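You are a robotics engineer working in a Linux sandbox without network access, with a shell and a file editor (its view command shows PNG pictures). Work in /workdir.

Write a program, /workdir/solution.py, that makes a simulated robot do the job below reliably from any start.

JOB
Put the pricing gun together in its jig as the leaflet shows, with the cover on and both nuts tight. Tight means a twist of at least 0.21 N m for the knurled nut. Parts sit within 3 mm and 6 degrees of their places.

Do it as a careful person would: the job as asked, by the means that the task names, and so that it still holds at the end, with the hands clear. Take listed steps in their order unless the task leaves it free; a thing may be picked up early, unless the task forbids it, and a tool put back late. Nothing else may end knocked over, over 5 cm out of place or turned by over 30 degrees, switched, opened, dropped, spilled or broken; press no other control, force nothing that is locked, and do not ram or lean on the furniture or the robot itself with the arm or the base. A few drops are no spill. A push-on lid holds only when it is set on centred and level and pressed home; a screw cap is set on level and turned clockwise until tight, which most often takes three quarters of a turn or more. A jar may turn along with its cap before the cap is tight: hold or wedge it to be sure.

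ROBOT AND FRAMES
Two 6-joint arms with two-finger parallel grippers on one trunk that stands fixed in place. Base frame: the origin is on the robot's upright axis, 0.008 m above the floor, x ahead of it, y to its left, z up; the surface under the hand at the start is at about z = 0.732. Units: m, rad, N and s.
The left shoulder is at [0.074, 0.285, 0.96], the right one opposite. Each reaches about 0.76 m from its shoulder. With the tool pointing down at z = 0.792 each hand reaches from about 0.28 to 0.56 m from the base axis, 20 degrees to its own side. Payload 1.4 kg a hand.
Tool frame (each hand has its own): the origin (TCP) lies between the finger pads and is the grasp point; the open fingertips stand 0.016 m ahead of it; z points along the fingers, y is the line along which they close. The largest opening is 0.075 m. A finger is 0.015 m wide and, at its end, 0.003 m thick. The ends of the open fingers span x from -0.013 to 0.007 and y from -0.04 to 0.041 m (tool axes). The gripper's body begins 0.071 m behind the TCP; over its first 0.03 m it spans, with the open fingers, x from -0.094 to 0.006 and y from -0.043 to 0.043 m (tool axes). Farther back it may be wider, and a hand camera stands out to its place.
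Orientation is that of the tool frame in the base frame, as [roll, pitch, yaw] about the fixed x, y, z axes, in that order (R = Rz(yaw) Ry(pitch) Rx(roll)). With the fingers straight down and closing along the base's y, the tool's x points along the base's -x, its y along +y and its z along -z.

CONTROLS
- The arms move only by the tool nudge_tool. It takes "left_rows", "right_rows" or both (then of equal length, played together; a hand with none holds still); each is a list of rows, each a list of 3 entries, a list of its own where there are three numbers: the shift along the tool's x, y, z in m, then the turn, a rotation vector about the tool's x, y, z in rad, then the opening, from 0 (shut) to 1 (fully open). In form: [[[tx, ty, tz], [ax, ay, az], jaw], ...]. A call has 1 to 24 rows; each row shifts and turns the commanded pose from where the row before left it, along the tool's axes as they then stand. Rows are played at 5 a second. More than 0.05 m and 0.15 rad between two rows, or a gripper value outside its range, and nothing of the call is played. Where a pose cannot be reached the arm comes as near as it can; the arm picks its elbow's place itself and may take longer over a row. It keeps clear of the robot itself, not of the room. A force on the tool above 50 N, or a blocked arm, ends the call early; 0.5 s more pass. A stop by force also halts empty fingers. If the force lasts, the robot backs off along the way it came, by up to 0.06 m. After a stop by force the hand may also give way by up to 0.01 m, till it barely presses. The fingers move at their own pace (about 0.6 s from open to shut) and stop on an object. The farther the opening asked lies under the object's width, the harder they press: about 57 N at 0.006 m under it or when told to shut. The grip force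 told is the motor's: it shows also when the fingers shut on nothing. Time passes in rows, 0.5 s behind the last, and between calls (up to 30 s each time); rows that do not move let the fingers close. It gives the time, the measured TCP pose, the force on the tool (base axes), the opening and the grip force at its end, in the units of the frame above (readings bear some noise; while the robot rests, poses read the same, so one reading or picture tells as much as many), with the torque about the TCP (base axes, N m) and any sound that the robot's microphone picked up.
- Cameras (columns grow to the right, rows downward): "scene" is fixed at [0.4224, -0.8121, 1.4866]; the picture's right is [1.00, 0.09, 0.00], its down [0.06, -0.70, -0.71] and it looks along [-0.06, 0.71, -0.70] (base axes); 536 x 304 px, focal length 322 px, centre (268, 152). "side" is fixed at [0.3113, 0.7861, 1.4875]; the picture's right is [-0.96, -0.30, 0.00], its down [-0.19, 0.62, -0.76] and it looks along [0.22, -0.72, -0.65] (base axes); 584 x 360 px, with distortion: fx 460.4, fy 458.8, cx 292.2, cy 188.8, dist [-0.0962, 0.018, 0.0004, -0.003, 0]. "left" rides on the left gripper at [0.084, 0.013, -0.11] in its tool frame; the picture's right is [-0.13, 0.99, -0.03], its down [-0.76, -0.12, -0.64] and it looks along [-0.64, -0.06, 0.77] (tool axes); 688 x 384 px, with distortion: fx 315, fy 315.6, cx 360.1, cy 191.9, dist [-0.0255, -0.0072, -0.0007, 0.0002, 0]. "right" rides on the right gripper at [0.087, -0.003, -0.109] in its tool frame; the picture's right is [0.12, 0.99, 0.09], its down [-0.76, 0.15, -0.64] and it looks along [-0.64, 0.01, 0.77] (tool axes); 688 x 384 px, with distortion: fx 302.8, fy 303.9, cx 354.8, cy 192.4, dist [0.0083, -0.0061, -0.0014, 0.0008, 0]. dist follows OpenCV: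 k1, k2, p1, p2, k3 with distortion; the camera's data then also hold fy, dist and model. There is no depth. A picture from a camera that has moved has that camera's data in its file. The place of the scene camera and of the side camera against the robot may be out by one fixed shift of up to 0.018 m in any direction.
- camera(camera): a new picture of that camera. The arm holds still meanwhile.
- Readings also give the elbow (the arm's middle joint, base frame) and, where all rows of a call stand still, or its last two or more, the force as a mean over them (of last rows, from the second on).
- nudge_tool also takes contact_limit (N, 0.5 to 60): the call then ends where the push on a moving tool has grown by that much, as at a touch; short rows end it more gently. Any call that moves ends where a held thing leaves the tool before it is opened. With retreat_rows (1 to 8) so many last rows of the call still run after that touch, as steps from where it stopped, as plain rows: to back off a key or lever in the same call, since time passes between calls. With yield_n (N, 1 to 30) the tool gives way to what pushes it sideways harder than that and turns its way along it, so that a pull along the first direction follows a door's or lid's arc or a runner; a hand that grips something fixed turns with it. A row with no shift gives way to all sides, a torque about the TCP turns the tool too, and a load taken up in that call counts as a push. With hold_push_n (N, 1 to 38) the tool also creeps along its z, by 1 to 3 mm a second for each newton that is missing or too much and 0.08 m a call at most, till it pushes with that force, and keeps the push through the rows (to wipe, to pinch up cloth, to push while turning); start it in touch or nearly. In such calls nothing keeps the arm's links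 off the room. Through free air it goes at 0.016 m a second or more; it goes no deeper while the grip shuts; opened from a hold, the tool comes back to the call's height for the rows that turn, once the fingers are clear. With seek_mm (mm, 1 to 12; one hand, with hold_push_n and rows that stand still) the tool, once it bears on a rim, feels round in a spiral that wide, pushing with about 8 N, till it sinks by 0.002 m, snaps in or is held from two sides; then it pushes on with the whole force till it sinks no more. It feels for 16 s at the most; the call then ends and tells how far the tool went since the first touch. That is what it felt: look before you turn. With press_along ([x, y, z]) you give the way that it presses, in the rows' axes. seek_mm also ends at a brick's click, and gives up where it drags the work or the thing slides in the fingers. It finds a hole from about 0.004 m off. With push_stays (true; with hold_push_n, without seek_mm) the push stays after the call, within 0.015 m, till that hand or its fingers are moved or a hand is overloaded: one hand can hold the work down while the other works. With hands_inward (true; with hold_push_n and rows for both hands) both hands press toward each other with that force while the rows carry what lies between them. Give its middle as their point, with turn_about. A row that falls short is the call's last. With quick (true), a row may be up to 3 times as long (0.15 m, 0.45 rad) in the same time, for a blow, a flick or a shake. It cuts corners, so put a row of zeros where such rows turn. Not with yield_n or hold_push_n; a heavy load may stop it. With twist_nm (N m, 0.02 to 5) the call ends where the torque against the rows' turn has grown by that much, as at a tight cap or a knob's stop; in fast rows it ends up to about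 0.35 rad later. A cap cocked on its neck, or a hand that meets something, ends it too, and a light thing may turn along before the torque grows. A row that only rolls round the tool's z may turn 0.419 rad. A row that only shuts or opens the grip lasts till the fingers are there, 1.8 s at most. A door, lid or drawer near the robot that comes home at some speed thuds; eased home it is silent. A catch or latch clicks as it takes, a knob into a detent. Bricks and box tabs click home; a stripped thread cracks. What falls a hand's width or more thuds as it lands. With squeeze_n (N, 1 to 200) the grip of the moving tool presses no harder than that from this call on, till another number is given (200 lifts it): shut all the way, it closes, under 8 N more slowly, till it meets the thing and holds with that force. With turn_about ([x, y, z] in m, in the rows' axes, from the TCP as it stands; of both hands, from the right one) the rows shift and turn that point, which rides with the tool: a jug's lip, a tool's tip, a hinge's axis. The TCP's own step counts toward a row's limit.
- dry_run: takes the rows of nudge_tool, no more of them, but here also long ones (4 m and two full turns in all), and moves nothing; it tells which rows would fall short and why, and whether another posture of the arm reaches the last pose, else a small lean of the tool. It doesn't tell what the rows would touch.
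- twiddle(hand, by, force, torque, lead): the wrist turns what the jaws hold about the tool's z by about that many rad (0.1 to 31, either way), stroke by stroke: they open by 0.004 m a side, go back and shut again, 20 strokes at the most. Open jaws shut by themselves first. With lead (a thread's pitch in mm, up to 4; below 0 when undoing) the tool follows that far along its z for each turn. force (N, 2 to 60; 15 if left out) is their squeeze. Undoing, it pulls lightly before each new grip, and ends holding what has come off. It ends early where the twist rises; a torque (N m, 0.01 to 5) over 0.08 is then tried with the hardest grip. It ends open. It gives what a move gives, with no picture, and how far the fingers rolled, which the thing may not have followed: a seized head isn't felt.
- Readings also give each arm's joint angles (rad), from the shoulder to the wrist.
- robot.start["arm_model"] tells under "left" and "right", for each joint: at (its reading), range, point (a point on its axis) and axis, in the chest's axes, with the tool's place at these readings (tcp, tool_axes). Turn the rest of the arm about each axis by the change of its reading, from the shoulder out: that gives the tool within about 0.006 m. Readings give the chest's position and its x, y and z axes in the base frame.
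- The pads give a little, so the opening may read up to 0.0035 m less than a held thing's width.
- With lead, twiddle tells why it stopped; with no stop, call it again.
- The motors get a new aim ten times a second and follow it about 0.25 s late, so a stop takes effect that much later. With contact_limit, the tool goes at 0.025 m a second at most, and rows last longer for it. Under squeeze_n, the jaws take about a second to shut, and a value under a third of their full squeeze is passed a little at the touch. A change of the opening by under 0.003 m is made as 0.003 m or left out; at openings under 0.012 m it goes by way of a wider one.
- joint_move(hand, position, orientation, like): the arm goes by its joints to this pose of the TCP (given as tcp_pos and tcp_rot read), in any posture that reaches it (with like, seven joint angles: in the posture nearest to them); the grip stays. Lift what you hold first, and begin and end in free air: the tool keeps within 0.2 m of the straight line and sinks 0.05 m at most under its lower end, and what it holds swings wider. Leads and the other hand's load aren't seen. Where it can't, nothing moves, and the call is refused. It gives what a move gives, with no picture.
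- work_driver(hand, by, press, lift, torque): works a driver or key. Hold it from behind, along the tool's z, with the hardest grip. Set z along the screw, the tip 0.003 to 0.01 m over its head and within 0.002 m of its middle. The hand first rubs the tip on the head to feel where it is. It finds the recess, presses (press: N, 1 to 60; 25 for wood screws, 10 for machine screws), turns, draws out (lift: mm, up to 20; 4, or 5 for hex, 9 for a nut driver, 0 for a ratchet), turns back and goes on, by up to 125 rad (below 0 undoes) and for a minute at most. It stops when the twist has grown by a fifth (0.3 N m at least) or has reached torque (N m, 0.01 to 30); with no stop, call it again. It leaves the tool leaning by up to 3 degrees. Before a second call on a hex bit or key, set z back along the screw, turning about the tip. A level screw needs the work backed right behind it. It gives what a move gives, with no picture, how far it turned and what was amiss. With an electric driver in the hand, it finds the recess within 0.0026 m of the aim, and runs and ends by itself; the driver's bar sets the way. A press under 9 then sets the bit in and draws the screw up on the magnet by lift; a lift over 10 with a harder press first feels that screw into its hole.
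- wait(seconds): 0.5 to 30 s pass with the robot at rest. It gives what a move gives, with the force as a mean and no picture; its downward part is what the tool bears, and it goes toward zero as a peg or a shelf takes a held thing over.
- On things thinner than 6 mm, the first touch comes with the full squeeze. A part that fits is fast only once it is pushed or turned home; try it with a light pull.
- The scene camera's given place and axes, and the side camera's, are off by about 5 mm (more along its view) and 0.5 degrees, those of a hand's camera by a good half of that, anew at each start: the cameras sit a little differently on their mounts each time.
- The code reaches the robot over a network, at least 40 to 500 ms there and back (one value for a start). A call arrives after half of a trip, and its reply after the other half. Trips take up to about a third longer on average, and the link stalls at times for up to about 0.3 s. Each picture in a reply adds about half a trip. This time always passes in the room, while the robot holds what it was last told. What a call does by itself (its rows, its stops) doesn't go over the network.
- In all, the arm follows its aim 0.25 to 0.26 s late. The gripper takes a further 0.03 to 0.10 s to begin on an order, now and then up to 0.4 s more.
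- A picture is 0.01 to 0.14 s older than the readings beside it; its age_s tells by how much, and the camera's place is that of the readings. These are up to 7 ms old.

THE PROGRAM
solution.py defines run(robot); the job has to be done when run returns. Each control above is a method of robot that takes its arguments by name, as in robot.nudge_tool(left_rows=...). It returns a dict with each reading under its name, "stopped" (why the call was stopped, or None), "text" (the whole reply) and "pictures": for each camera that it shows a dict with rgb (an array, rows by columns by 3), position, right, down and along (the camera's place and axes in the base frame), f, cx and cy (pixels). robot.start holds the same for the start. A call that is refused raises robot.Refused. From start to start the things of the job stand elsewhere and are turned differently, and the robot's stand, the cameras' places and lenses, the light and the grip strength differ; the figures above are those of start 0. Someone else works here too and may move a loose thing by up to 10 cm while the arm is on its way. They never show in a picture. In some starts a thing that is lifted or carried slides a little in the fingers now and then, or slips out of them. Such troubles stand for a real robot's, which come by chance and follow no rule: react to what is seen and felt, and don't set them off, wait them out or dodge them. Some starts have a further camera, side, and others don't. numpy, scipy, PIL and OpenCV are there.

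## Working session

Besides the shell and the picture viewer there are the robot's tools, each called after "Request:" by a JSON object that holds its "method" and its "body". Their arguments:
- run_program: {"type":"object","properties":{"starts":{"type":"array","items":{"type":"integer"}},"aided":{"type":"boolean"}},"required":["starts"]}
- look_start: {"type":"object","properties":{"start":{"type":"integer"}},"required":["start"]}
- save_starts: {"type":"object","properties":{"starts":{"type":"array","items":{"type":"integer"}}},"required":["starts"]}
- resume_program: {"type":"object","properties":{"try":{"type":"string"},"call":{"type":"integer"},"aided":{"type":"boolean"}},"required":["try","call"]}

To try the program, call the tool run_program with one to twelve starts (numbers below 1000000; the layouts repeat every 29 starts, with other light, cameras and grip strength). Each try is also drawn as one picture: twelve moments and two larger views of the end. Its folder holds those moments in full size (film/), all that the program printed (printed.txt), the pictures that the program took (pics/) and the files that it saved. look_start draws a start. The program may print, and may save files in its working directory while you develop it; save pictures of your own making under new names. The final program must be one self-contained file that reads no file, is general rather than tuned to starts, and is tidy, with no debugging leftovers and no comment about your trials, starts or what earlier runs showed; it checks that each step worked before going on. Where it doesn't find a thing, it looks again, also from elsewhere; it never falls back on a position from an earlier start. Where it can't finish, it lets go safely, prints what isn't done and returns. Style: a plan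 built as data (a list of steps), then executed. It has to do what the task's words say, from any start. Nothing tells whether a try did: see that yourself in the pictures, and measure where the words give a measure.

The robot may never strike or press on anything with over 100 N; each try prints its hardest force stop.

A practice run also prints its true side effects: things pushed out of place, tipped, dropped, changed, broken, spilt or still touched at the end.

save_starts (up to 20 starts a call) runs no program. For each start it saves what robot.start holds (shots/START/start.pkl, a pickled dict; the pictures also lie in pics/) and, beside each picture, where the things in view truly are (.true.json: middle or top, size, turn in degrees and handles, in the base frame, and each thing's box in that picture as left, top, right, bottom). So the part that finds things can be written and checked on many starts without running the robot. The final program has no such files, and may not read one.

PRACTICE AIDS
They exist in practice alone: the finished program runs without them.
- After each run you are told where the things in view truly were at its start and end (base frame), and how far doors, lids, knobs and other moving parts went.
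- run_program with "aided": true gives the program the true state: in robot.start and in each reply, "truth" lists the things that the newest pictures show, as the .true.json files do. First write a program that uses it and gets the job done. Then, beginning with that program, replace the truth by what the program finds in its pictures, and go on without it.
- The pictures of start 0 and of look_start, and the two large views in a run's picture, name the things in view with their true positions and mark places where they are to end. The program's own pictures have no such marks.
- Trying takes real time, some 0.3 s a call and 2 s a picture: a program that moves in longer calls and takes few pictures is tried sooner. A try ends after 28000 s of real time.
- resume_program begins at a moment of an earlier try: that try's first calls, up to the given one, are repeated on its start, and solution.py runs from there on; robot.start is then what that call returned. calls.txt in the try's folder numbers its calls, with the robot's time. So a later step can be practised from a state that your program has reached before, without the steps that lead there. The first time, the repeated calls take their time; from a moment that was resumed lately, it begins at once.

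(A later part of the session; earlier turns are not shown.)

```bash
cd /workdir && cat src/g_skills.py
```

```text
# ---------------------------------------------------------------- getting about and looking

OVERVIEWS = ((0.3, 0.13, -0.1, -0.3), (0.48, 0.14, -0.1, 0.18), (0.5, 0.3, 0.05, 0.15), (0.3, 0.33, 0.05, -0.3))
OVERVIEW_HEIGHT = 0.93
SHUT, NEARLY_SHUT = 0.0, 0.002


def overview(arm, x, y, heading, tilt):
    side = SIDES[arm.hand]
    return pose([x, side * y, OVERVIEW_HEIGHT], pointing(side * heading, tilt))


class Scout:
    """Moves the hands about above the work and finds things with their cameras."""

    def __init__(self, robot):
        self.rig = Rig(robot)
        self.world = World(self.rig)
        self.sways = cycle((0.0, 0.35, -0.35))

    def viewpoint(self, arm, target, axes, height=TRAVEL_HEIGHT):
        """The tool pose with these axes whose camera has the target just above the fingertips."""
        eye, ray = axes @ arm.mount[:3, 3], axes @ [-np.sin(24 * DEG), 0, np.cos(24 * DEG)]
        return pose(target - eye + ray * (self.world.shell[2, 3] + height + eye[2] - target[2]) / ray[2], axes)

    def viewpoints(self, arm, target, views):
        """A tool pose within reach and clear of clutter for each (angle aside, least tilt, height) that has one."""
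        straight = np.arctan2(*(target - ARM_BASES[arm.hand])[1::-1])
        clutter, points = self.world.clutter, hand_points(0, 0)
        for aside, least, height in views:
            for tilt in np.arange(least, 0.8, 0.05):
                tool = self.viewpoint(arm, target, pointing(straight + aside, tilt), height)
                clear = clutter.ravel()[cells_of(apply(tool, points), clutter)].max() < 0.015
                if clear and strain(arm, tool, tool[2, 3]) < 5:
                    yield tool
                    break

    def raised(self, tool):
        return shifted(tool, UP * max(self.world.shell[2, 3] + TRAVEL_HEIGHT - tool[2, 3], 0))

    def way_to(self, arm, tool):
        """Straight up to the travel height, then across to the tool pose or to above it."""
        lifted = self.raised(arm.aim)
        return arm.line(arm.aim, lifted, 0.02) + arm.sweep(lifted, self.raised(tool))

    def go(self, arm, tool, *opening):
        if not any(self.rig.play({arm: self.way_to(arm, tool) + list(opening)}) for _ in range(3)):
            raise Trouble(f"the {arm.hand} arm does not get through")

    def park(self, arm):
        if distance(arm.aim, overview(arm, *PARKED)) > 0.02:
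            self.go(arm, overview(arm, *PARKED))

    def travel(self, arm, tool, *opening):
        self.park(self.rig.other(arm))
        self.go(arm, tool, *opening)

    def close_looks(self, target, asides=(0.0, 0.7, -0.7), arm=None):
        """Pictures of a place from several sides, each taken only when it is asked for."""
        arm = arm or self.rig.arms[int(target[1] < 0)]
        for tool in self.viewpoints(arm, target, [(aside, -0.1, 0.1) for aside in asides]):
            self.travel(arm, tool, NEARLY_SHUT)
            yield self.world.look(arm)

    def survey(self):
        """Pictures of the whole table, each time from a little elsewhere."""
        pictures, sway, arms = [], next(self.sways), self.rig.arms
        for arm in arms:
            if arm.aim[2, 3] < OVERVIEW_HEIGHT - 0.03:
                self.park(arm)
        for x, y, heading, tilt in OVERVIEWS:
            self.rig.play({arm: [NEARLY_SHUT] + arm.sweep(arm.aim, overview(arm, x, y, heading + sway, tilt))
                           for arm in arms})
            pictures += [self.world.shoot(arm) for arm in arms]
        return pictures

    def find_shell(self, pictures):
        world, fits = self.world, []
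        doubt = spread(0.012, 0.012, 0.012, 0.04, 0.04, 0.12)
        level = world.shell[2, 3] + world.closed * COVER_HEIGHT * world.size
        for _, ((frame, _), *_) in islice(spots(pictures, SHELL, level, world.size), 5):
            hull = apply(frame, SHELL.hull * world.size)
            for picture in sorted(pictures, key=lambda each: each.shows(each.pixels(hull)).sum())[-4:]:
                guess = inverse(picture.frame) @ shifted(frame, UP * (world.shell[2, 3] - level))
                start = fit_silhouette(picture, world.landmark, guess, doubt, world.size, likeness(picture, "blue"))
                fits.append((locate(picture, world.landmark, start, doubt / 6, world.size), picture))
        fits = [(fit, picture) for fit, picture in fits if fit.support > 0.5]
        if not fits:
            raise Trouble("the gun's shell is not to be seen")
        fit, picture = max(fits, key=lambda each: each[0].support * min(each[0].visible, 0.6))
        frame = picture.frame @ fit.seen
        world.shell = pose(frame[:3, 3], turn(UP * yaw_of(frame)))
        world.sightings = [(picture.arm, picture.joints, fit, world.size)]
        world.calibrate()

    def get_bearings(self):
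        """Finds the shell, calibrates both arms on it, and notes where the parts lie."""
        world, pictures = self.world, self.survey()
        self.find_shell(pictures)
        for picture in pictures:
            world.anchor(picture)
        for arm in self.rig.arms:
            views = ((0.0, 0.0, 0.12), (0.7, 0.1, 0.09), (-0.7, 0.35, 0.09))
            for tool in self.viewpoints(arm, world.in_shell(-20, 0, WALL)[:3, 3], views):
                self.travel(arm, tool)
                world.look(arm)
        for thing in world.things:
            thing.frame = None
        self.take_stock(pictures)

    def take_stock(self, pictures):
        """Looks for the parts whose places are not known; gives for each the places where it may be."""
        for picture in pictures:
            self.world.place(picture)
        suspects = {thing: find(self.world, pictures, thing) for thing in self.world.missing()}
        self.world.map_clutter(pictures)
        return suspects

    def search(self, thing):
        """Looks for a part from above, then closely wherever it may be, then closely all over the table."""
        world, pictures = self.world, self.survey()
        for picture in pictures:
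            world.anchor(picture)
        likely = self.take_stock(pictures)[thing][:3] + [thing.last_place] * (thing.last_place is not None)
        places = [(place[:2], (0.0, 0.7)) for place in likely]
        places += [((x, y), (0.0,)) for y in (-0.38, -0.12, 0.12, 0.38) for x in (0.32, 0.48, 0.64)]
        looks = (picture for place, asides in places
                 for picture in self.close_looks(np.r_[place, world.shell[2, 3]], asides))
        while thing.frame is None:
            picture = next(looks, None)
            if picture is None:
                raise Trouble(f"the {thing.kind.name} is nowhere to be seen")
            find(world, [picture], thing)

    def find_all(self):
        for _ in self.world.things:
            for thing in self.world.missing()[:1]:
                self.search(thing)
        if self.world.missing():
            raise Trouble("the parts cannot be told apart")


# ---------------------------------------------------------------- turning a nut

TIGHT, SLIPPING, RISING = 0.4, 0.27, 0.1
FREE_RUN = 2 * np.pi * (THREAD_START - LID - 0.5) / PITCH


class Strokes:
    """Turns a nut on its stud by hand: grip, turn clockwise, open, swing back."""

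    def __init__(self, scout, nut, seat):
        self.scout, self.rig, self.world, self.nut, self.seat = scout, scout.rig, scout.world, nut, seat
        self.centre = self.world.in_shell(*seat)
        self.arm, first, self.span = longest_stroke(self.world, nut, self.centre)
        note("strokes", self.arm.hand, self.span / DEG, np.arcsin(-first[2, 0]) / DEG)  # DEV
        self.grip = inverse(self.centre) @ shifted(first, UP * 2.5 * MM)
        self.width = NUT.grips[0][3] * self.world.size
        self.angle, self.sag, self.torques, self.twists = 0.0, 0.0, [0.08] * 3, nut.twists
        self.twists.append(RISING)

    def approach(self):
        self.scout.travel(self.arm, self.tool_at(0), self.width + PICK_GAP)
        self.rig.nudge(self.arm, shifted(self.tool_at(0), UP * 0.023))
        self.aim_anew(1.0)
        if not self.rig.settle(self.arm, self.tool_at(0), 0.002):
            raise Trouble("the fingers do not get round the nut")

    def aim_anew(self, share):
        picture = self.world.look(self.arm)
        if not picture.anchored:
            raise Trouble("the gun is not where it was")
        self.centre[:3, 3] += share * (picture.to_arm @ self.world.in_shell(*self.seat) - self.centre)[:3, 3]
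        note(" aim", (self.centre - self.world.in_shell(*self.seat))[:3, 3] * 1e3, picture.anchored)  # DEV

    def tool_at(self, angle):
        return self.centre @ pose(rotation=turn(-UP * angle)) @ self.grip

    def swing(self, end, pace, *opening):
        angles = np.linspace(self.angle, end, int(abs(end - self.angle) / pace) + 2)[1:]
        way = self.arm.eased([self.arm.joints_for(shifted(self.tool_at(angle), UP * self.sag)) for angle in angles])
        done = self.rig.play({self.arm: list(opening) + way}, quick=True)
        middle = self.span / 2
        self.angle = end if done else middle + wrap(heading_of(self.tool_at(middle)) - heading_of(self.arm.tool))
        note(" swing", end, done, "open", (self.arm.opening - self.width) * 1e3, self.arm.force, step_between(self.tool_at(self.angle), self.arm.tool) / np.repeat([MM, DEG], 3))  # DEV
        return done

    def swing_back(self):
        start = self.tool_at(0)
        if not self.swing(0.0, 0.42, self.width + PICK_GAP) or distance(start, self.arm.tool) > 0.007:
            raise Trouble("the hand is held up beside the nut")
        self.sag = np.clip(self.sag + 0.4 * (start - self.arm.tool)[2, 3], -0.002, 0.004)
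        self.rig.settle(self.arm, start, 0.0035)

    def twist(self):
        """The torque with which the nut resists, beyond what the joints' friction takes in every turn."""
        self.torques.append(self.arm.torque[2] + cross2((self.arm.tool - self.centre)[:3, 3], self.arm.force))
        note("  twist", self.torques[-1], np.median(self.torques))  # DEV
        return self.torques[-1] - np.clip(np.median(self.torques), 0.05, 0.13)

    @property
    def tight(self):
        """The twist is well above what is asked, or has stayed above it while the pads slipped round the nut."""
        return np.mean(self.twists[-2:]) > TIGHT or sum(self.twists[-25:]) > 25 * SLIPPING

    def spin(self):
        """A quick stroke with a light grip, which slips when the nut comes down on the cover; tells if it ran free."""
        self.twists[:] = [RISING]
        turned = self.swing(self.span, 0.25, self.width - 0.0025)
        return turned and self.twist() < RISING + 0.06 and self.arm.opening > self.width - 0.0024

    def pull(self):
        """A stroke in short turns with the full grip, which ends early if the nut is tight; tells if it ran free."""
        self.rig.play({self.arm: [SHUT]})
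        while self.angle < self.span - 0.1 and not self.tight:
            step = 0.4 if max(self.twists[-2:]) < RISING else 0.15
            if not self.swing(min(self.angle + step, self.span), 0.21) or abs(self.arm.opening - self.width) > 0.004:
                raise Trouble("the fingers lost the nut")
            self.twists.append(self.twist())
        return np.mean(self.twists[-3:]) < RISING

    def tighten(self):
        free = True
        for count in range(int(2.5 * FREE_RUN / self.span)):
            spinning = free and self.nut.turned + self.span < FREE_RUN
            free = self.spin() if spinning else self.pull()
            self.nut.turned += self.angle
            if self.tight:
                note("TIGHT", np.array(self.twists[-8:]), self.nut.turned)  # DEV
                print(f"  the nut takes a twist of {np.mean(self.twists[-2:]):.2f} N m")
                self.twists.clear()
                return
            self.swing_back()
            if not (free and spinning) or count % 4 == 0:
                self.aim_anew(0.6)
        raise Trouble("the nut does not get tight")


# ---------------------------------------------------------------- fitting parts

SEATED, ENTERED, HOVER = 0.0025, 0.0033, 0.005
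PROBES = at_height(np.vstack([np.zeros((3, 2)), ring(0, 0, 1.5 * MM, 5)[[0, 2, 4, 1, 3]]]), 0)


class Fitter(Scout):
    """Takes the parts and puts them where they belong."""

    def next_part(self, kind, seat):
        """The part of this kind that is on the seat already, or else a loose one."""
        things = [thing for thing in self.world.things
                  if thing.kind is kind and (not thing.seat or thing.seat[:2] == seat[:2])]
        return min(things, key=lambda thing: (not thing.seat, thing.frame is None))

    def sight(self, picture, thing, enough):
        """Looks for a loose part where it was, then all over the picture. A new yaw needs a clear sight."""
        score, frame = Inspection(self.world, picture, thing).best(thing.frame)
        note(" sight", thing.kind.name, score, step_between(thing.frame, frame) / np.repeat([MM, DEG], 3), picture.anchored)  # DEV
        if score > (enough if abs(wrap(yaw_of(frame) - yaw_of(thing.frame))) < 0.3 else RECOGNISED + 0.05):
            thing.score, thing.frame = score, frame
            return
        thing.mistakes.append(thing.frame)
        thing.lose(thing.frame)
        find(self.world, [picture], thing)
        raise Trouble(f"the {thing.kind.name} is not where it was")

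    def pick(self, thing, transfer):
        arm, world, kind = transfer.arm, self.world, thing.kind
        grip = inverse(thing.frame) @ transfer.take
        above = self.viewpoint(arm, apply(transfer.take, PAD), transfer.take[:3, :3])
        self.travel(arm, above, transfer.width + PICK_GAP)
        for lift, enough in (((kind.height - kind.spare + 10) * world.size, 0.4), (0.0, 0.27)):
            picture = world.look(arm)
            self.sight(picture, thing, enough)
            change = step_between(transfer.take, thing.frame @ grip)
            if np.linalg.norm(change[:3]) > 0.012 or np.linalg.norm(change[3:]) > 0.17:
                raise Trouble(f"the {kind.name} lies otherwise than it seemed")
            goal = shifted(picture.to_arm @ thing.frame @ grip, UP * lift)
            self.rig.nudge(arm, goal)
        if self.rig.settle(arm, goal, 0.002):
            note(" at grip", (arm.tool - goal)[:3, 3] * 1e3, arm.force)  # DEV
            self.rig.play({arm: [transfer.width - 0.002, SHUT]})
        note(" shut", arm.opening * 1e3, transfer.width * 1e3)  # DEV
        if not -0.004 < arm.opening - transfer.width < 0.0025:
            thing.shunned.append(transfer.choice)
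            thing.mistakes.append(thing.frame)
            self.release(arm, transfer.width + PICK_GAP)
            raise Trouble(f"the fingers did not close on the {kind.name}")
        arm.held, arm.transfer, transfer.origin = thing, transfer, thing.frame
        arm.hold = inverse(arm.tool) @ picture.to_arm @ thing.frame
        arm.hold[1, 3] = inverse(grip)[1, 3]
        picture = world.look(arm)
        tool = picture.frame @ inverse(arm.mount)
        standing = tool @ arm.hold
        standing[2, 3] = transfer.origin[2, 3]
        arm.hold = inverse(tool) @ standing
        arm.hold = inverse(tool) @ held_pose(world, picture)

    def release(self, arm, opening):
        arm.held = None
        for _ in range(2):
            if self.rig.play({arm: [opening, None] + arm.line(arm.aim, self.raised(arm.aim), 0.015)}):
                break

    def watch(self, arm, watcher):
        """A new picture from the watcher's camera, and the pose of the arm's part in it."""
        picture = self.world.look(watcher)
        if watcher is arm:
            return picture, held_pose(self.world, picture)
        guess = inverse(picture.frame) @ arm.tool @ arm.hold
        fit = locate(picture, arm.held.kind.shape, guess, spread(*[3 * MM] * 3, *[DEG] * 3), self.world.size)
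        note("  watch", fit.support, fit.visible, step_between(guess, fit.seen) / np.repeat([MM, DEG], 3), picture.anchored)  # DEV
        return (picture, picture.frame @ fit.seen) if fit.support > 0.5 else self.watch(arm, arm)

    @staticmethod
    def aligned(arm, part, place):
        """The tool pose that brings the held part from where it is to the place."""
        axes = turn(UP * yaw_of(part)) if arm.held.kind.round else place[:3, :3]
        return pose(place[:3, 3], axes) @ inverse(part) @ arm.tool

    def land(self, arm, watcher, place, beyond):
        """Steers the held part to just over a place, then lowers it by so much more than it takes."""
        over = inverse(self.world.shell) @ shifted(place, UP * HOVER)
        for count in range(4):
            _, part = self.watch(arm, watcher)
            goal = self.aligned(arm, part, self.world.shell @ over)
            miss = (goal - arm.tool)[:3, 3]
            note(" hover", miss * 1e3, step_between(arm.tool, goal)[3:] / DEG, _.anchored)  # DEV
            near = np.linalg.norm(miss[:2]) < 0.005 and -0.008 < miss[2] < 0.003
            if near or (count == 3 and np.linalg.norm(miss) < 0.02):
                break
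            if count == 3 or arm.leeway(goal, stretched=-0.2) < -0.05 or not self.rig.nudge(arm, goal):
                raise Trouble(f"the {arm.held.kind.name} cannot be brought to its place in this grip")
        self.rig.nudge(arm, goal, shifted(goal, -UP * (HOVER + beyond)), pace=0.005)

    def set_down(self, arm, tool, place):
        thing = arm.held
        self.travel(arm, tool)
        self.land(arm, arm, place, 0.003)
        self.release(arm, arm.transfer.width + PICK_GAP)
        thing.score, thing.frame = 1.0, place

    def fetch(self, thing, seat, only_stopover=False):
        """Takes the part in a grip that suits its seat, by way of a handier place if need be."""
        for _ in range(3):
            self.find_all()
            transfer = plan_transfer(self.world, thing, self.world.in_shell(*seat))
            note("plan", thing.kind.name, transfer.arm.hand, np.arcsin(-transfer.take[2, 0]) / DEG, transfer.cost, transfer.stopover is not None)  # DEV
            if not np.isfinite(transfer.cost):
                break
            if transfer.stopover is not None or not only_stopover:
                self.pick(thing, transfer)
            if transfer.stopover is None:
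                return transfer
            self.set_down(transfer.arm, transfer.put, transfer.stopover)
        thing.mistakes.append(thing.frame)
        thing.lose(thing.frame)
        raise Trouble(f"there is no way to take the {thing.kind.name}")

    def post_watcher(self, watcher):
        """Brings the free hand's camera beside the gun's end."""
        target = self.world.in_shell(-200 if watcher.hand == "left" else 235, -10, WALL)[:3, 3]
        tools = (self.viewpoint(watcher, target, pointing(0.0, tilt), 0.11) for tilt in np.arange(0, 0.8, 0.05))
        self.go(watcher, max(tools, key=lambda tool: min(watcher.leeway(tool), 0.05)))

    def push(self, arm, shift, radius=0.0):
        """Aims the tool so far beyond where it is held up, and works it round in a circle."""
        centre = pose(arm.tool[:3, 3] + shift, arm.aim[:3, :3])
        circle = [*ring(0, 0, radius, 8), (radius, 0), (0, 0)] if radius else []
        around = [arm.joints_for(shifted(centre, [x, y, 0])) for x, y in circle]
        self.rig.play({arm: arm.line(arm.aim, centre, 0.005) + around})

    def work_in(self, arm, watcher, seat, entry):
        """Works a landed part down its pins. If it does not get home, gives the ways from it to their tips as seen."""
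        world, thing, misses = self.world, arm.held, []
        for count in range(4):
            picture, part = self.watch(arm, watcher)
            miss = (world.in_shell(*seat[:2], entry) - part)[:3, 3]
            height, depth, centred = part[2, 3] - world.in_shell(*seat)[2, 3], miss[2], np.linalg.norm(miss[:2]) < 0.005
            note(" TRY" if count == 0 else " PUSH", thing.kind.name, "miss", miss * 1e3, "lag", (arm.tool - arm.aim)[:3, 3] * 1e3, arm.force)  # DEV
            if centred and height < SEATED and in_front(world, picture, part, seat):
                raise Trouble(f"the {thing.kind.name} went down beside its pin")
            if centred and depth > ENTERED and height < 2.5 * SEATED and (count or thing.kind is not NUT):
                gap = min(height_over(world, picture, thing, seat), height + MM)
                if gap < (0.0015 if thing.kind is NUT else SEATED):
                    return []
            misses.append(miss)
            if count == 3 or not centred or (count and depth < 0.0012):
                return misses
            sliding = count == 0 and depth > 0.005 and thing.kind is not NUT
            down = min(height, depth + 0.008) + 0.008 + 0.005 * count
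            self.push(arm, miss * ([0, 0, 0] if sliding else [2, 2, 0]) - UP * down, 0.0 if sliding else 0.006)

    def insert(self, arm, watcher, seat, entry):
        """Feels the held part onto its pins, whose tips it meets at the entry height, and presses it home."""
        world, kind, aside = self.world, arm.held.kind, np.zeros(3)
        for probe in PROBES:
            self.land(arm, watcher, shifted(world.in_shell(*seat[:2], entry, *seat[3:]), aside + probe), 0.01)
            misses = self.work_in(arm, watcher, seat, entry)
            if not misses:
                return
            miss = misses[-1]
            aside[:2] = (aside + 0.5 * (misses[0] + probe))[:2].clip(-0.003, 0.003)
            may_have_caught = kind is NUT and np.linalg.norm(miss[:2]) < 0.005 and miss[2] > 0.0012
            lift = 0.007 if may_have_caught else 0.007 + miss[2]
            self.rig.play({arm: arm.eased(arm.line(arm.tool, shifted(arm.tool, UP * lift), 0.008))})
            if may_have_caught and self.watch(arm, watcher)[1][2, 3] < world.in_shell(*seat[:2], entry)[2, 3] - 0.0015:
                note(" CAUGHT")  # DEV
                return self.push(arm, -UP * 0.01)
            if len(misses) == 4 and miss[2] > 0.006:
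                break
        raise Trouble(f"the {kind.name} does not go on")

    def confirm(self, thing, pictures):
        """Makes sure that a part that was let go is on its seat."""
        for picture in pictures:
            if height_over(self.world, picture, thing, thing.seat) < SEATED:
                return
        if self.world.misses < 2:
            thing.lose(self.world.in_shell(*thing.seat))
        raise Trouble(f"the {thing.kind.name} is not on its seat")

    def looks_from(self, arm, seat):
        yield self.world.look(arm)
        yield from self.close_looks(self.world.in_shell(*seat)[:3, 3])

    def lay_ready(self, kind, seats):
        """Moves those parts to a handier place that would be hard to get at later."""
        for thing, seat in zip([thing for thing in self.world.things if thing.kind is kind], seats):
            self.fetch(thing, seat, only_stopover=True)

    def fit(self, kind, seat, entry):
        thing = self.next_part(kind, seat)
        if thing.seat:
            return self.confirm(thing, self.close_looks(self.world.in_shell(*seat)[:3, 3]))
        transfer = self.fetch(thing, seat)
        arm = watcher = transfer.arm
        self.travel(arm, transfer.put)
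        if kind is COVER:
            watcher = self.rig.other(arm)
            self.watch(arm, arm)
            self.post_watcher(watcher)
        self.insert(arm, watcher, seat, entry)
        thing.seat = seat
        self.release(arm, transfer.width + (PICK_GAP if kind in (NUT, COVER) else RELEASE_GAP))
        self.confirm(thing, self.looks_from(watcher, seat))

    def screw_on(self, stud):
        world, seat = self.world, (*stud, LID)
        self.fit(NUT, (*stud, THREAD_START), STUD_TOP)
        nut = self.next_part(NUT, seat)
        strokes = Strokes(self, nut, seat)
        try:
            strokes.approach()
            strokes.tighten()
        finally:
            self.release(strokes.arm, strokes.width + PICK_GAP)
        if not any(height_over(world, picture, nut, seat) < SEATED for picture in self.looks_from(strokes.arm, seat)):
            raise Trouble("the nut is not down on the cover")
        nut.seat = seat

    def lies_straight(self, seat):
        for picture in self.close_looks(self.world.in_shell(*seat)[:3, 3]):
            offset = trigger_offset(self.world, picture, seat)
            if offset is not None:
                return abs(offset) < 0.0013
        raise Trouble("the trigger is not to be seen")

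    def straighten(self, seat):
        """Swings the trigger back by its free end if the work on a nut has shaken it aside."""
        world = self.world
        thing = next(thing for thing in world.things if thing.kind is TRIGGER)
        for _ in range(3):
            if self.lies_straight(seat):
                return
            access = Access(world, Relief(world, but=thing), TRIGGER_END, world.in_shell(*seat))
            transfer = Transfer(world, TRIGGER_END, access, access)
            note("plan end", transfer.arm.hand, np.arcsin(-transfer.take[2, 0]) / DEG, transfer.cost)  # DEV
            if not np.isfinite(transfer.cost):
                break
            arm, grip = transfer.arm, inverse(access.frame) @ transfer.take
            self.travel(arm, transfer.take, transfer.width + PICK_GAP)
            self.rig.nudge(arm, shifted(transfer.take, UP * 0.03))
            if self.rig.settle(arm, world.look(arm).to_arm @ world.in_shell(*seat) @ grip, 0.001):
                self.rig.play({arm: [transfer.width]})
            self.release(arm, transfer.width + PICK_GAP)
        raise Trouble("the trigger does not lie straight")

    def free_hands(self):
        """Puts down whatever is still held."""
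        for arm in self.rig.arms:
            if arm.held:
                arm.held.shunned.append(arm.transfer.choice)
                self.set_down(arm, *spare_place(self.world, arm))

    def stand_clear(self):
        for arm in self.rig.arms:
            self.park(arm)
```

```bash
cd /workdir && cat src/e_world.py src/e_x_find.py
```

```text
# ---------------------------------------------------------------- what is known about the work

WORK_AREA = np.array([[0.17, -0.6], [0.8, 0.6]])
TABLE_HEIGHT = 0.736
CELL = 1.5 * MM
MARGINS = {0: 30.0, 1: 10.0, 2: 4.0, 4: 1.2, 7: 0.4}


def level_grid(cell, height):
    x, y = (np.arange(*ends, cell) for ends in WORK_AREA.T)
    return np.stack(np.broadcast_arrays(x, y[:, None], height), -1)


def cells_of(points, image):
    """Flat indices of the points in a map of the work area."""
    column, row = np.moveaxis(np.round((points[..., :2] - WORK_AREA[0]) / CELL).astype(int), -1, 0)
    return np.ravel_multi_index((row, column), image.shape, mode="clip")


def disc(radius):
    return cv2.getStructuringElement(cv2.MORPH_ELLIPSE, (2 * radius + 1,) * 2)


def twists(frame, points, axes):
    """The steps that a frame makes when it is turned about each of the axes."""
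    return np.hstack([np.cross(axes, frame[:3, 3] - points) @ frame[:3, :3], axes @ frame[:3, :3]]).T


def carried(doubt, source, frame):
    """A doubt about the source frame's pose, as a doubt about a frame that is fixed to it."""
    axes = source[:3, :3].T
    steps = np.hstack([np.vstack([(axes @ frame[:3, :3]).T, np.zeros((3, 3))]), twists(frame, source[:3, 3], axes)])
    return steps @ doubt @ steps.T


class Thing:
    """A part: its pose where that is known, its seat once it is fitted, and what went wrong with it so far."""

    def __init__(self, kind):
        self.kind = kind
        self.frame = self.seat = self.last_place = None
        self.score, self.mistakes, self.shunned = 0.0, [], []
        self.turned, self.twists = 0.0, []

    def lose(self, near):
        self.frame, self.seat, self.last_place = None, None, near[:3, 3]


class World:
    """The shell is the landmark: each picture of it improves its place, the parts' size and the arms' errors."""

    def __init__(self, rig):
        self.rig = rig
        self.size = MM
        self.shell = pose(UP * (TABLE_HEIGHT + BOARD_THICKNESS * MM))
        self.doubt, self.clutter = None, np.zeros(level_grid(CELL, 0).shape[:2], np.float32)
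        self.sightings, self.misses, self.board_colours = [], 0, {}
        self.things = [Thing(kind) for kind in (COVER, TRIGGER, ROLL, HEAD, FEED, INK, GUIDE, NUT, NUT)]
        for arm in rig.arms:
            guess = inverse(arm.mount)
            doubt = carried(spread(0.0025, 0.0025, 0.0035, *[0.3 * DEG] * 3), np.eye(4), guess)
            picture = Picture(rig.robot.start["pictures"][arm.hand])
            arm.mount = inverse(locate(picture, open_fingers(arm.hand), guess, doubt, MM).seen)

    @property
    def closed(self):
        return any(thing.kind is COVER and thing.seat for thing in self.things)

    @property
    def landmark(self):
        return CLOSED_GUN if self.closed else SHELL.shape

    def in_shell(self, x, y, z, yaw=0.0):
        return self.shell @ pose(np.array([x, y, z]) * self.size, turn(UP * yaw))

    def beyond_board(self, points):
        """How far the points lie outside the board's edge."""
        flat = apply(inverse(self.shell), points)[..., :2] / self.size
        return np.maximum(BOARD[0] - flat, flat - BOARD[2]).max(-1) * self.size

    def outward(self, point):
        """The heading that leads off the board across the edge nearest to the point."""
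        flat = apply(inverse(self.shell), point)[:2] / self.size
        return yaw_of(self.shell) + np.argmax(np.r_[flat - BOARD[2], BOARD[0] - flat]) * np.pi / 2

    def ground(self, points):
        return self.shell[2, 3] - BOARD_THICKNESS * self.size * (self.beyond_board(points) > 0)

    def shoot(self, arm):
        for _ in range(3):
            picture = Picture(self.rig.robot.camera(camera=arm.hand)["pictures"][arm.hand])
            if arm.has_rested(picture):
                break
        picture.arm, picture.joints, picture.frame = arm, arm.joints, arm.tool @ arm.mount
        picture.set_reference(BOARD_COLOUR)
        for each, margin in ((self.rig.other(arm), 21), (arm, 7)):
            for piece in gripper_pieces(each.opening):
                corners = apply(inverse(picture.frame) @ each.tool, piece)
                if corners[:, 2].min() > 0.02:
                    paint(picture.hidden, picture.project(corners), hull=True)
            picture.hidden = cv2.dilate(picture.hidden, np.ones((margin, margin), np.uint8))
        return picture

    def look(self, arm):
        picture = self.shoot(arm)
        self.anchor(picture)
        return picture

    def known(self, but=None):
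        """The parts whose poses are known, brought up to date."""
        for thing in self.things:
            if thing.seat:
                thing.frame = self.in_shell(*thing.seat)
        for arm in self.rig.arms:
            if arm.held:
                arm.held.frame = arm.tool @ arm.hold
        return [thing for thing in self.things if thing is not but and thing.frame is not None]

    def missing(self):
        return [thing for thing in self.things if thing not in self.known()]

    def blockers(self, picture, but=None):
        """The parts that may hide something in the picture."""
        return [(thing.kind.shape, inverse(picture.frame) @ thing.frame) for thing in self.known(but)
                if thing.kind is NUT or not self.closed]

    def effects(self, arm, joints, frame):
        """How a thing seems to step with each unknown, and the doubt that the joints' play leaves."""
        _, points, axes = chain(arm.hand, joints + arm.errors[:6])
        by_joint = -twists(frame, points + arm.errors[6:], axes)
        first = 5 + 9 * self.rig.arms.index(arm)
        steps = np.zeros((6, 23))
        steps[:3, :3], steps[5, 3] = frame[:3, :3].T, 1
        steps[:3, 4] = (inverse(frame) @ arm.tool_at(joints) @ arm.mount)[:3, 3]
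        steps[:, first:first + 6], steps[:3, first + 6:first + 9] = by_joint, -frame[:3, :3].T
        return steps, by_joint @ by_joint.T * JOINT_PLAY ** 2 + spread(*[0.5 * MM] * 3, *[0.1 * DEG] * 3)

    def anchor(self, picture):
        """Fits the landmark in the picture and, if it shows well, places the camera by it."""
        arm = picture.arm
        picture.frame = arm.tool_at(picture.joints) @ arm.mount
        self.balance(picture)
        guess = inverse(picture.frame) @ self.shell
        steps, play = self.effects(arm, picture.joints, self.shell)
        doubt = steps @ self.doubt @ steps.T + play + spread(MM, MM, 0, 0, 0, 0.4 * DEG)
        others = self.blockers(picture)
        fit = locate(picture, self.landmark, guess, doubt, self.size, others)
        if fit.support < 0.6 and fit.visible > 0.15:
            blue = likeness(picture, SHELL.colour)
            start = fit_silhouette(picture, self.landmark, guess, 4 * doubt, self.size, blue, others)
            fit = max(fit, Fit(picture, self.landmark, start, guess, 4 * doubt, self.size, others),
                      key=lambda each: each.support)
        picture.anchored = fit.support > 0.5 and fit.count > 40
        self.misses = 0 if picture.anchored else self.misses + (fit.visible > 0.3)
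        if not picture.anchored and fit.visible > 0.3: note("  MISS", fit.support, fit.visible, fit.count)  # DEV
        if picture.anchored:
            self.sightings = [old for old in self.sightings
                              if old[0] is not arm or np.abs(old[1] - picture.joints).max() > 0.04]
            self.sightings.append((arm, picture.joints, fit, self.size))
            picture.sighting = fit, self.size
            self.calibrate()
        picture.fit = fit  # DEV
        self.place(picture)

    def place(self, picture):
        """Sets the camera's pose, and the way from what it shows to the poses that its arm has to be given."""
        by_arm = picture.arm.tool_at(picture.joints) @ picture.arm.mount
        picture.frame = self.shell @ inverse(self.rescaled(*picture.sighting)) if picture.anchored else by_arm
        picture.to_arm = by_arm @ inverse(picture.frame)

    def balance(self, picture):
        """Takes the board's colour in the picture as the measure for all other colours."""
        grid = np.stack(np.meshgrid(*np.linspace(BOARD[0], BOARD[2], 50).T), -1).reshape(-1, 2)
        pixels = picture.pixels(apply(self.shell, at_height(grid, 0) * self.size))
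        pixels = pixels[picture.shows(pixels)]
        colours = sample(picture.soft, pixels) if len(pixels) else np.zeros((0, 3))
        colours = colours[colours.max(1) < 1.1 * colours[:, 1] + 4]
        if len(colours) > 25:
            self.board_colours[picture.arm] = np.median(colours, 0)
        picture.set_reference(self.board_colours.get(picture.arm, BOARD_COLOUR))

    def rescaled(self, fit, size):
        return pose(fit.seen[:3, 3] * self.size / size, fit.seen[:3, :3])

    def calibrate(self):
        sigmas = np.r_[0.02, 0.02, 0.01, 0.08, 0.025, np.tile(np.r_[[1.3 * DEG] * 3, [2.5 * DEG] * 3, [2 * MM] * 3], 2)]
        for _ in range(3):
            stiffness = np.diag(sigmas ** -2.0)
            pull = -stiffness @ np.r_[np.zeros(4), self.size / MM - 1, np.ravel([a.errors for a in self.rig.arms])]
            for arm, joints, fit, size in self.sightings:
                steps, play = self.effects(arm, joints, self.shell)
                miss = step_between(inverse(arm.tool_at(joints) @ arm.mount) @ self.shell, self.rescaled(fit, size))
                trust = fit.information @ np.linalg.inv(np.eye(6) + play @ fit.information)
                stiffness += steps.T @ trust @ steps
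                pull += steps.T @ trust @ miss
            self.doubt = np.linalg.inv(stiffness)
            change = self.doubt @ pull
            move = shifted(self.shell, change[:3]) @ pose(rotation=turn(UP * change[3])) @ inverse(self.shell)
            for thing in self.known():
                thing.frame = move @ thing.frame
            self.shell = pose(self.shell[:3, 3] + change[:3], turn(UP * (yaw_of(self.shell) + change[3])))
            self.size *= 1 + change[4]
            for arm, more in zip(self.rig.arms, change[5:].reshape(2, 9)):
                arm.errors = arm.errors + more

    def map_clutter(self, pictures):
        """Notes how deep each cell lies within the places where no picture shows the bare table."""
        grid = level_grid(CELL, self.shell[2, 3] - BOARD_THICKNESS * self.size)
        beyond = self.beyond_board(grid)
        bare = (beyond < 0.005) | (Relief(self).heights[7] > self.shell[2, 3] + 0.002)
        for picture in pictures:
            pixels = picture.pixels(grid)
            shown = picture.shows(pixels) & (np.linalg.norm(grid - picture.frame[:3, 3], axis=2) < 0.65)
            tones = np.stack([sample(tone, pixels) for tone in picture.tones], -1)
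            rim = shown & (np.abs(beyond - 0.03) < 0.02)
            if rim.sum() > 3000:
                light, red, blue = np.moveaxis(tones - np.median(tones[rim], 0), 2, 0)
                plain = shown & (np.hypot(1.5 * red, blue) < 0.11) & (np.abs(light + 0.2) < 0.5)
                bare |= cv2.blur(plain.astype(np.float32), (11, 11)) > 0.75
        taken = cv2.dilate(cv2.erode((~bare).astype(np.uint8), disc(7)), disc(17))
        self.clutter = cv2.distanceTransform(taken, cv2.DIST_L2, 3) * CELL


class Relief:
    """The height of everything known on the table, widened by several margins."""

    def __init__(self, world, but=None):
        heights = world.ground(level_grid(CELL, 0)).astype(np.float32)
        solids = [(SHELL.shape, world.shell), (JIG, world.shell)]
        solids += [(thing.kind.shape, thing.frame) for thing in world.known(but)]
        for shape, frame in solids:
            for outline, low, high in shape.prisms + [(ring(*each[:3]), *each[3:]) for each in shape.cylinders]:
                ends = [apply(frame, at_height(outline, z) * world.size) for z in (low, high)]
                mask = np.zeros(heights.shape, np.uint8)
                paint_prism(mask, *((end[:, :2] - WORK_AREA[0]) / CELL for end in ends))
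                np.maximum(heights, np.max(ends, (0, 1))[2], out=heights, where=mask > 0)
        self.heights = {margin: cv2.dilate(heights, disc(margin)) for margin in MARGINS}
        self.clutter = world.clutter

    def crowding(self, points, aloof=0):
        """A cost for each set of points that comes near something; aloof points also want room beneath them."""
        cells = cells_of(points, self.clutter)
        total = 120 * self.clutter.ravel()[cells].max(-1)
        for margin, cost in MARGINS.items():
            total += cost * np.any(points[..., 2] - aloof * margin * CELL < self.heights[margin].ravel()[cells], -1)
        return total


# ---------------------------------------------------------------- finding parts

RECOGNISED, SUSPECTED = 0.5, 0.25


def top_view(picture, colour, grid):
    """For each cell of a level grid: if it shows, its likeness to the colour and to red, and how light it is."""
    in_camera = apply(inverse(picture.frame), grid)
    pixels = picture.project(in_camera)
    steep = np.linalg.norm(in_camera, axis=2) < 2.6 * (picture.frame[2, 3] - grid[..., 2]) + 0.08
    shown = (picture.shows(pixels) & (in_camera[..., 2] > 0.05) & steep).astype(np.float32)
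    patches, reds = (sample(likeness(picture, name), pixels) * shown for name in (colour, "red"))
    return np.array([shown, patches, reds, sample(picture.tones[0], pixels)])


def mean(image, mask):
    return cv2.filter2D(image, -1, np.float32(mask / mask.sum()), borderType=cv2.BORDER_CONSTANT)


def matches(view, kind, scale):
    """For each cell of a top view: how well the kind's colour and outline match there, and at what yaw."""
    shown, patches, reds, light = view
    half = int(1.1 * kind.extent * scale) + 5

    def stencil(outline):
        mask = np.zeros((2 * half + 1,) * 2, np.float32)
        paint(mask, outline @ turn(UP * yaw)[:2, :2].T * scale + half)
        return mask

    best, best_yaw = np.zeros((2,) + shown.shape, np.float32)
    for yaw in np.arange(0, 360, 360 if kind.round else 12) * DEG:
        inner = stencil(kind.outline)
        outer = cv2.dilate(inner, np.ones((9, 9))) - cv2.dilate(inner, np.ones((3, 3)))
        hole = stencil(ring(*kind.marks[0]) * 0.7) * kind.round if kind.marks else 0
        face = mean(patches + 0.6 * (1 - shown) * kind.large, inner - hole)
        match = face - mean(patches + 0.4 * (1 - shown), outer)
        if kind.round:
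            match = np.minimum(match, 0.5) * (0.5 + 4 * (mean(light, inner - hole) - mean(light, hole))).clip(0.2, 1.5)
        if kind is HEAD:
            match = 0.5 * match + 2 * face * (mean(reds, stencil(ring(*kind.marks[2]))) - 3 * mean(reds, outer))
        best_yaw[match > best] = yaw
        best = np.maximum(best, match)
    return best, best_yaw


def spots(pictures, kind, ground, size):
    """Rough poses of the kind on which the pictures agree, the likeliest first, as the two best pictures have them."""
    cell = float(np.clip(kind.extent / 8, 1.5, 4.0)) * MM
    grid = level_grid(cell, ground + kind.height * size)
    views = np.array([top_view(picture, kind.colour, grid) for picture in pictures])
    shown = np.array([mean(view[0], disc(int(kind.extent * size / cell))) ** 4 for view in views])
    if kind.large:
        views = [views.sum(0) / np.maximum(views[:, 0].sum(0), 1)]
    match, yaw = map(np.array, zip(*(matches(view, kind, size / cell) for view in views)))
    nearness = np.float32([1 / np.linalg.norm(grid - picture.frame[:3, 3], axis=2) for picture in pictures])
    slack = int(0.009 / cell) + 1
    nearby = ndimage.maximum_filter(match, (1, 2 * slack + 1, 2 * slack + 1))
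    weights = (shown + 0.3 * nearby) * nearness ** 2
    agreed = cv2.blur(np.sum(nearby * weights, 0) / (weights.sum(0) + 3), (slack, slack))
    merit = match * (shown + (0.001 if kind.large else 0.1)) * nearness ** 2
    agreed[agreed < 0.999 * ndimage.maximum_filter(agreed, 5)] = 0
    while agreed.max() > 0.03:
        row, column = np.unravel_index(agreed.argmax(), agreed.shape)
        around = cv2.circle(np.zeros(agreed.shape), (int(column), int(row)), 2 * slack, 1, -1)
        merits = (merit * around).max((1, 2))
        ranked = np.argsort(-merits)[:1 + (np.count_nonzero(merits) > 1)]
        peaks = [np.unravel_index((merit[index] * around).argmax(), around.shape) for index in ranked]
        yield agreed[row, column], [
            (pose([*grid[peak][:2], ground], turn(UP * yaw[index % len(yaw)][peak])), pictures[index])
            for index, peak in zip(ranked, peaks)]
        agreed[around > 0] = 0
        cv2.circle(agreed, tuple(map(int, peaks[0][::-1])), slack + int(min(kind.extent + 6, 60) * size / cell), 0, -1)


def board_shift(world, picture):
    """The level move that brings the board from where the picture shows its edges to where it is known to be."""
    doubt = spread(4 * MM, 4 * MM, 1e-4, 1e-4, 1e-4, 0.015)
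    fit = locate(picture, BOARD_SHAPE, inverse(picture.frame) @ world.shell, doubt, world.size)
    return world.shell @ inverse(picture.frame @ fit.seen) if fit.support > 0.3 else np.eye(4)


def resemblance(picture, kind, fit, size):
    """From 0 to 1: the edges agree, enough of them show, and the top is even and of the right colour."""
    face = at_height(inset(kind.outline, min(kind.extent / 3.3, 5)), kind.height)
    pixels = picture.project(apply(fit.seen, face * size))
    pixels = pixels[picture.shows(pixels)]
    if len(pixels) < 2:
        return 0.0
    colour, light = sample(likeness(picture, kind.colour), pixels).mean(), sample(picture.tones[0], pixels)
    score = fit.support * min(max(fit.visible / 0.7, fit.count / 100), 1) * min(0.7 + 2 * colour, 1)
    if kind.round:
        hole = picture.project(apply(fit.seen, at_height(ring(*kind.marks[0]) * 0.55, kind.height) * size))
        depth = light.mean() - np.percentile(sample(picture.tones[0], hole), 30)
        score *= np.clip(0.6 + 3 * depth, 0.5, 1) * np.clip(1.25 - 2.5 * light.std(), 0.6, 1)
    if kind is HEAD:
        dot = picture.project(apply(fit.seen, at_height(ring(*kind.marks[2][:2], 2.5), kind.height) * size))
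        score *= min(0.5 + sample(likeness(picture, "red"), dot).mean(), 1)
    return score


def variants(kind, frame, size):
    """The pose and those easily taken for it: the print head turned about its dot, the trigger moved lengthwise."""
    if kind is HEAD:
        dot = pose(np.r_[kind.marks[2][:2], 0] * size)
        return [frame @ dot @ pose(rotation=turn(UP * yaw * DEG)) @ inverse(dot) for yaw in range(0, 360, 30)]
    if kind is TRIGGER:
        return [stepped(frame, [x * size, 0, 0, 0, 0, yaw])
                for x in (0, -14, 14, -28, 28, -42, 42) for yaw in (0, np.pi)]
    return [frame]


def covers(world, kind, frame, point):
    x, y, _ = apply(inverse(frame), point) / world.size
    return cv2.pointPolygonTest(kind.outline.astype(np.float32), (x, y), True) > -3


class Inspection:
    """Fits a loose part in one picture. Each way in which it may lie gives a score and a pose."""

    def __init__(self, world, picture, thing):
        self.world, self.picture, self.kind = world, picture, thing.kind
        self.to_camera, self.to_board = inverse(picture.frame), board_shift(world, picture)
        board = self.to_camera @ inverse(self.to_board) @ world.in_shell(0, 0, -1.5)
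        self.others = world.blockers(picture, but=thing) + [(BOARD_SHAPE, board)]
        self.top = UP * thing.kind.height * world.size

    def hull(self, frame):
        return apply(self.to_board @ frame, self.kind.hull * self.world.size)

    def rested(self, frame):
        """The pose moved along the line of sight till the part touches the board or the table."""
        sight = (frame - self.picture.frame)[:3, 3]
        shifts = np.arange(-0.03, 0.03, 0.0002)[:, None] * sight / -sight[2]
        hulls = self.hull(frame) + shifts[:, None]
        return shifted(frame, shifts[np.argmax((hulls[..., 2] - self.world.ground(hulls)).min(1) <= 0)])

    def fitted(self, frame, heading, *sigmas):
        pivot = pose(apply(frame, self.top), turn(UP * heading))
        doubt = carried(spread(3 * MM, 3 * MM, *sigmas, 1e-3 if self.kind.round else 0.1), pivot, frame)
        fit = locate(self.picture, self.kind.shape, self.to_camera @ frame, doubt, self.world.size, self.others)
        return resemblance(self.picture, self.kind, fit, self.world.size), self.picture.frame @ fit.seen

    def misplaced(self, frame, level):
        """How far the part lies on the wrong side of the board's edge for standing at this level."""
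        beyond = self.world.beyond_board(self.hull(frame))
        return max(-beyond.min() if level < 0 else beyond.mean(), 0)

    def flat(self, rough):
        """Standing on the board, on the table, or in or on the gun."""
        world, picture = self.world, self.picture
        for level in (0, -BOARD_THICKNESS, LID if world.closed else FLOOR):
            height = world.in_shell(0, 0, level)[2, 3] + self.top[2]
            top = picture.on_level(picture.pixels(apply(rough, self.top)), height)[0]
            frame = pose(top - self.top, turn(UP * yaw_of(rough)))
            if self.misplaced(frame, level) < 0.012 and covers(world, SHELL, world.shell, frame[:3, 3]) == (level > 0):
                for variant in variants(self.kind, frame, world.size):
                    score, found = self.fitted(variant, 0, (0.7 if picture.anchored else 1.4) * MM, 0.006, 0.006)
                    yield score - 30 * self.misplaced(found, level), found
                    if score > 0.85:
                        break

    def propped(self, flat, heading, share, known):
        """Leaning toward a heading, which is known or only tried."""
        steepest = min(BOARD_THICKNESS / self.kind.extent, 0.7)
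        axes = turn(turn(UP * heading)[:, 1] * share * steepest) @ turn(UP * yaw_of(flat))
        guess = self.rested(pose(apply(flat, self.top) - axes @ self.top, axes))
        score, frame = self.fitted(guess, heading, 2 * MM, 0.02 if known else steepest / 4, steepest / 6)
        return (score - (0.05 if known else 0.15)) * (lean_of(frame) > steepest / 4), self.rested(frame)

    def anyhow(self, rough):
        """Lying across other things."""
        picture, kind, size = self.picture, self.kind, self.world.size
        doubt = spread(0.012, 0.012, 0.015, 0.15, 0.12, 0.12)
        start = fit_silhouette(picture, kind.shape, self.to_camera @ rough, doubt, size, likeness(picture, kind.colour))
        fit = locate(picture, kind.shape, start, doubt / 9, size)
        return resemblance(picture, kind, fit, size) - 0.13, picture.frame @ fit.seen

    def astride(self, frame, shares):
        """Leaning over the board's edge, if it is near that."""
        beyond = self.world.beyond_board(self.hull(frame))
        near = self.kind.extent > 10 and beyond.min() < 0.008 and beyond.mean() > -0.012
        return [self.propped(frame, self.world.outward(frame[:3, 3]), share, True) for share in shares if near]

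    def best(self, rough):
        kind, fits = self.kind, [(0, rough), *self.flat(rough)]
        flat = best_of(fits)[1]
        for start in [rough] if kind.round else [rough, flat]:
            fits += self.astride(start, (0.35, 0.6, 0.85)) if best_of(fits)[0] < 0.85 else []
        for start in variants(kind, rough, self.world.size)[1:]:
            fits += self.astride(start, (0.6,)) if best_of(fits)[0] < 0.68 else []
        if best_of(fits)[0] < 0.68 and kind.extent > 50:
            fits.append(self.anyhow(rough if kind.large else flat))
        elif best_of(fits)[0] < 0.55 and kind.extent > 10:
            fits += [self.propped(rough, heading, 0.8, False) for heading in np.arange(6) * np.pi / 3]
        return best_of(fits)


def find(world, pictures, thing):
    """Looks for a loose part in the pictures and notes its pose if it is there; gives the places where it may be."""
    kind, found = thing.kind, [(0, None)]

    def rivals(frame):
        return [other for other in world.known(but=thing) if covers(world, other.kind, other.frame, frame[:3, 3])
                and not (other.seat and max(kind.extent, other.kind.extent) > 50)]

    def free(frame, score):
        if covers(world, SHELL, world.shell, frame[:3, 3]) and (thing.last_place is None or score < 0.55):
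            return False
        return not any(other.seat or other.kind is kind or other.score > score for other in rivals(frame))

    def remoteness(frame):
        return max(world.beyond_board(frame[:3, 3]) - 0.05, 0)

    candidates = ((match, remoteness(views[0][0]), views)
                  for match, views in spots(pictures, kind, world.shell[2, 3], world.size) if free(views[0][0], 0.72))
    for match, remote, views in sorted(islice(candidates, 12), key=lambda each: -each[0] / (1 + 8 * each[1]))[:5]:
        bonus, score, frame = 0.6 * min(match, 0.3) - 0.18 - 0.5 * remote, -1, None
        if found[0][0] > 0.9 + bonus:
            break
        for rough, picture in views:
            if score < 0.7:
                score, frame = best_of([(score, frame), Inspection(world, picture, thing).best(rough)])
        score += bonus - 0.08 * sum(distance(frame, old) < 0.012 for old in thing.mistakes)
        if free(frame, score):
            found = sorted(found + [(score, frame)], key=lambda each: -each[0])
    if found[0][0] > RECOGNISED:
        for other in rivals(found[0][1]):
            other.frame = None
        thing.score, thing.frame = found[0]
    note("find", kind.name, [round(float(s), 2) for s, _ in found[:3]], None if found[0][1] is None else (found[0][1][:3, 3] * 1e3, round(yaw_of(found[0][1]) / DEG), round(lean_of(found[0][1]) / DEG)))  # DEV
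    return [frame[:3, 3] for score, frame in found if score > SUSPECTED]


def in_front(world, picture, part, seat):
    """Tells if a part would have to be sunk under its seat to be on its pin and look as it does."""
    sight, miss = (part - picture.frame)[:3, 3], (world.in_shell(*seat[:2], min(seat[2], LID)) - part)[:3, 3]
    return sight[2] * (miss[:2] @ sight[:2]) / (sight[:2] @ sight[:2] + 1e-3) < miss[2] - 0.004


def height_over(world, picture, thing, seat):
    """How high a part stands right over its seat; infinite if the picture does not show it there."""
    frame, slack = world.in_shell(*seat), 0.35 * MM if picture.anchored else 2 * MM
    doubt = spread(slack, slack, 4 * MM, *[min(0.01, 0.5 / thing.kind.extent)] * 3)
    others = world.blockers(picture, thing)
    fit = locate(picture, thing.kind.shape, inverse(picture.frame) @ frame, doubt, world.size, others)
    note("  over", thing.kind.name, fit.support, fit.count, step_between(frame, picture.frame @ fit.seen) / np.repeat([MM, DEG], 3), picture.anchored)  # DEV
    x, y, height = (picture.frame @ fit.seen - frame)[:3, 3]
    there = fit.support > 0.5 and fit.count > 20 and np.hypot(x, y) < 0.002 + 2 * slack
    return height if there and not in_front(world, picture, picture.frame @ fit.seen, seat) else np.inf


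def trigger_offset(world, picture, seat):
    """How far the trigger's middle has swung aside about its pins; None if the picture does not show it."""
    frame, pivot, to_camera = world.in_shell(*seat), world.in_shell(*PINS["trigger 2"], FLOOR), inverse(picture.frame)
    doubt = carried(spread(0.5 * MM, 0.4 * MM, 0.5 * MM, 0.003, 0.003, 2 * DEG), pivot, frame)
    others = world.blockers(picture) + [(CLOSED_GUN, to_camera @ world.shell)]
    fit = locate(picture, TRIGGER.shape, to_camera @ frame, doubt, world.size, others)
    note("  offset", fit.support, fit.count, step_between(frame, picture.frame @ fit.seen) / np.repeat([MM, DEG], 3), picture.anchored)  # DEV
    shown = picture.anchored and fit.support > 0.55 and fit.count > 30
    return step_between(frame, picture.frame @ fit.seen)[1] if shown else None


def held_pose(world, picture):
    """The pose of the part in the hand that took the picture. If it has slid in the fingers, its hold is renewed."""
    arm = picture.arm
    guess, tool = inverse(arm.mount) @ arm.hold, picture.frame @ inverse(arm.mount)
    pinch = pose(apply(tool, PAD), pointing(heading_of(tool), 0.0))

    def fitted(*sigmas):
        return locate(picture, arm.held.kind.shape, guess, carried(spread(*sigmas), pinch, tool @ arm.hold), world.size)

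    fit = fitted(2 * MM, 0.7 * MM, 0.8 * MM, 0.4 * DEG, DEG, DEG)
    note("  hold", fit.support, fit.visible, step_between(np.eye(4), arm.mount @ fit.seen @ inverse(arm.hold)) / np.repeat([MM, DEG], 3))  # DEV
    if fit.support < 0.75:
        slid = fitted(3.5 * MM, 0.7 * MM, 2 * MM, DEG, 3 * DEG, DEG)
        note("  slid?", slid.merit, fit.merit, slid.shift, step_between(np.eye(4), arm.mount @ slid.seen @ inverse(arm.hold)) / np.repeat([MM, DEG], 3))  # DEV
        if slid.merit > max(fit.merit + 0.2, 0.6) and slid.shift > 2:
            note("  SLID")  # DEV
            fit, arm.hold = slid, arm.mount @ slid.seen
    return picture.frame @ fit.seen
```

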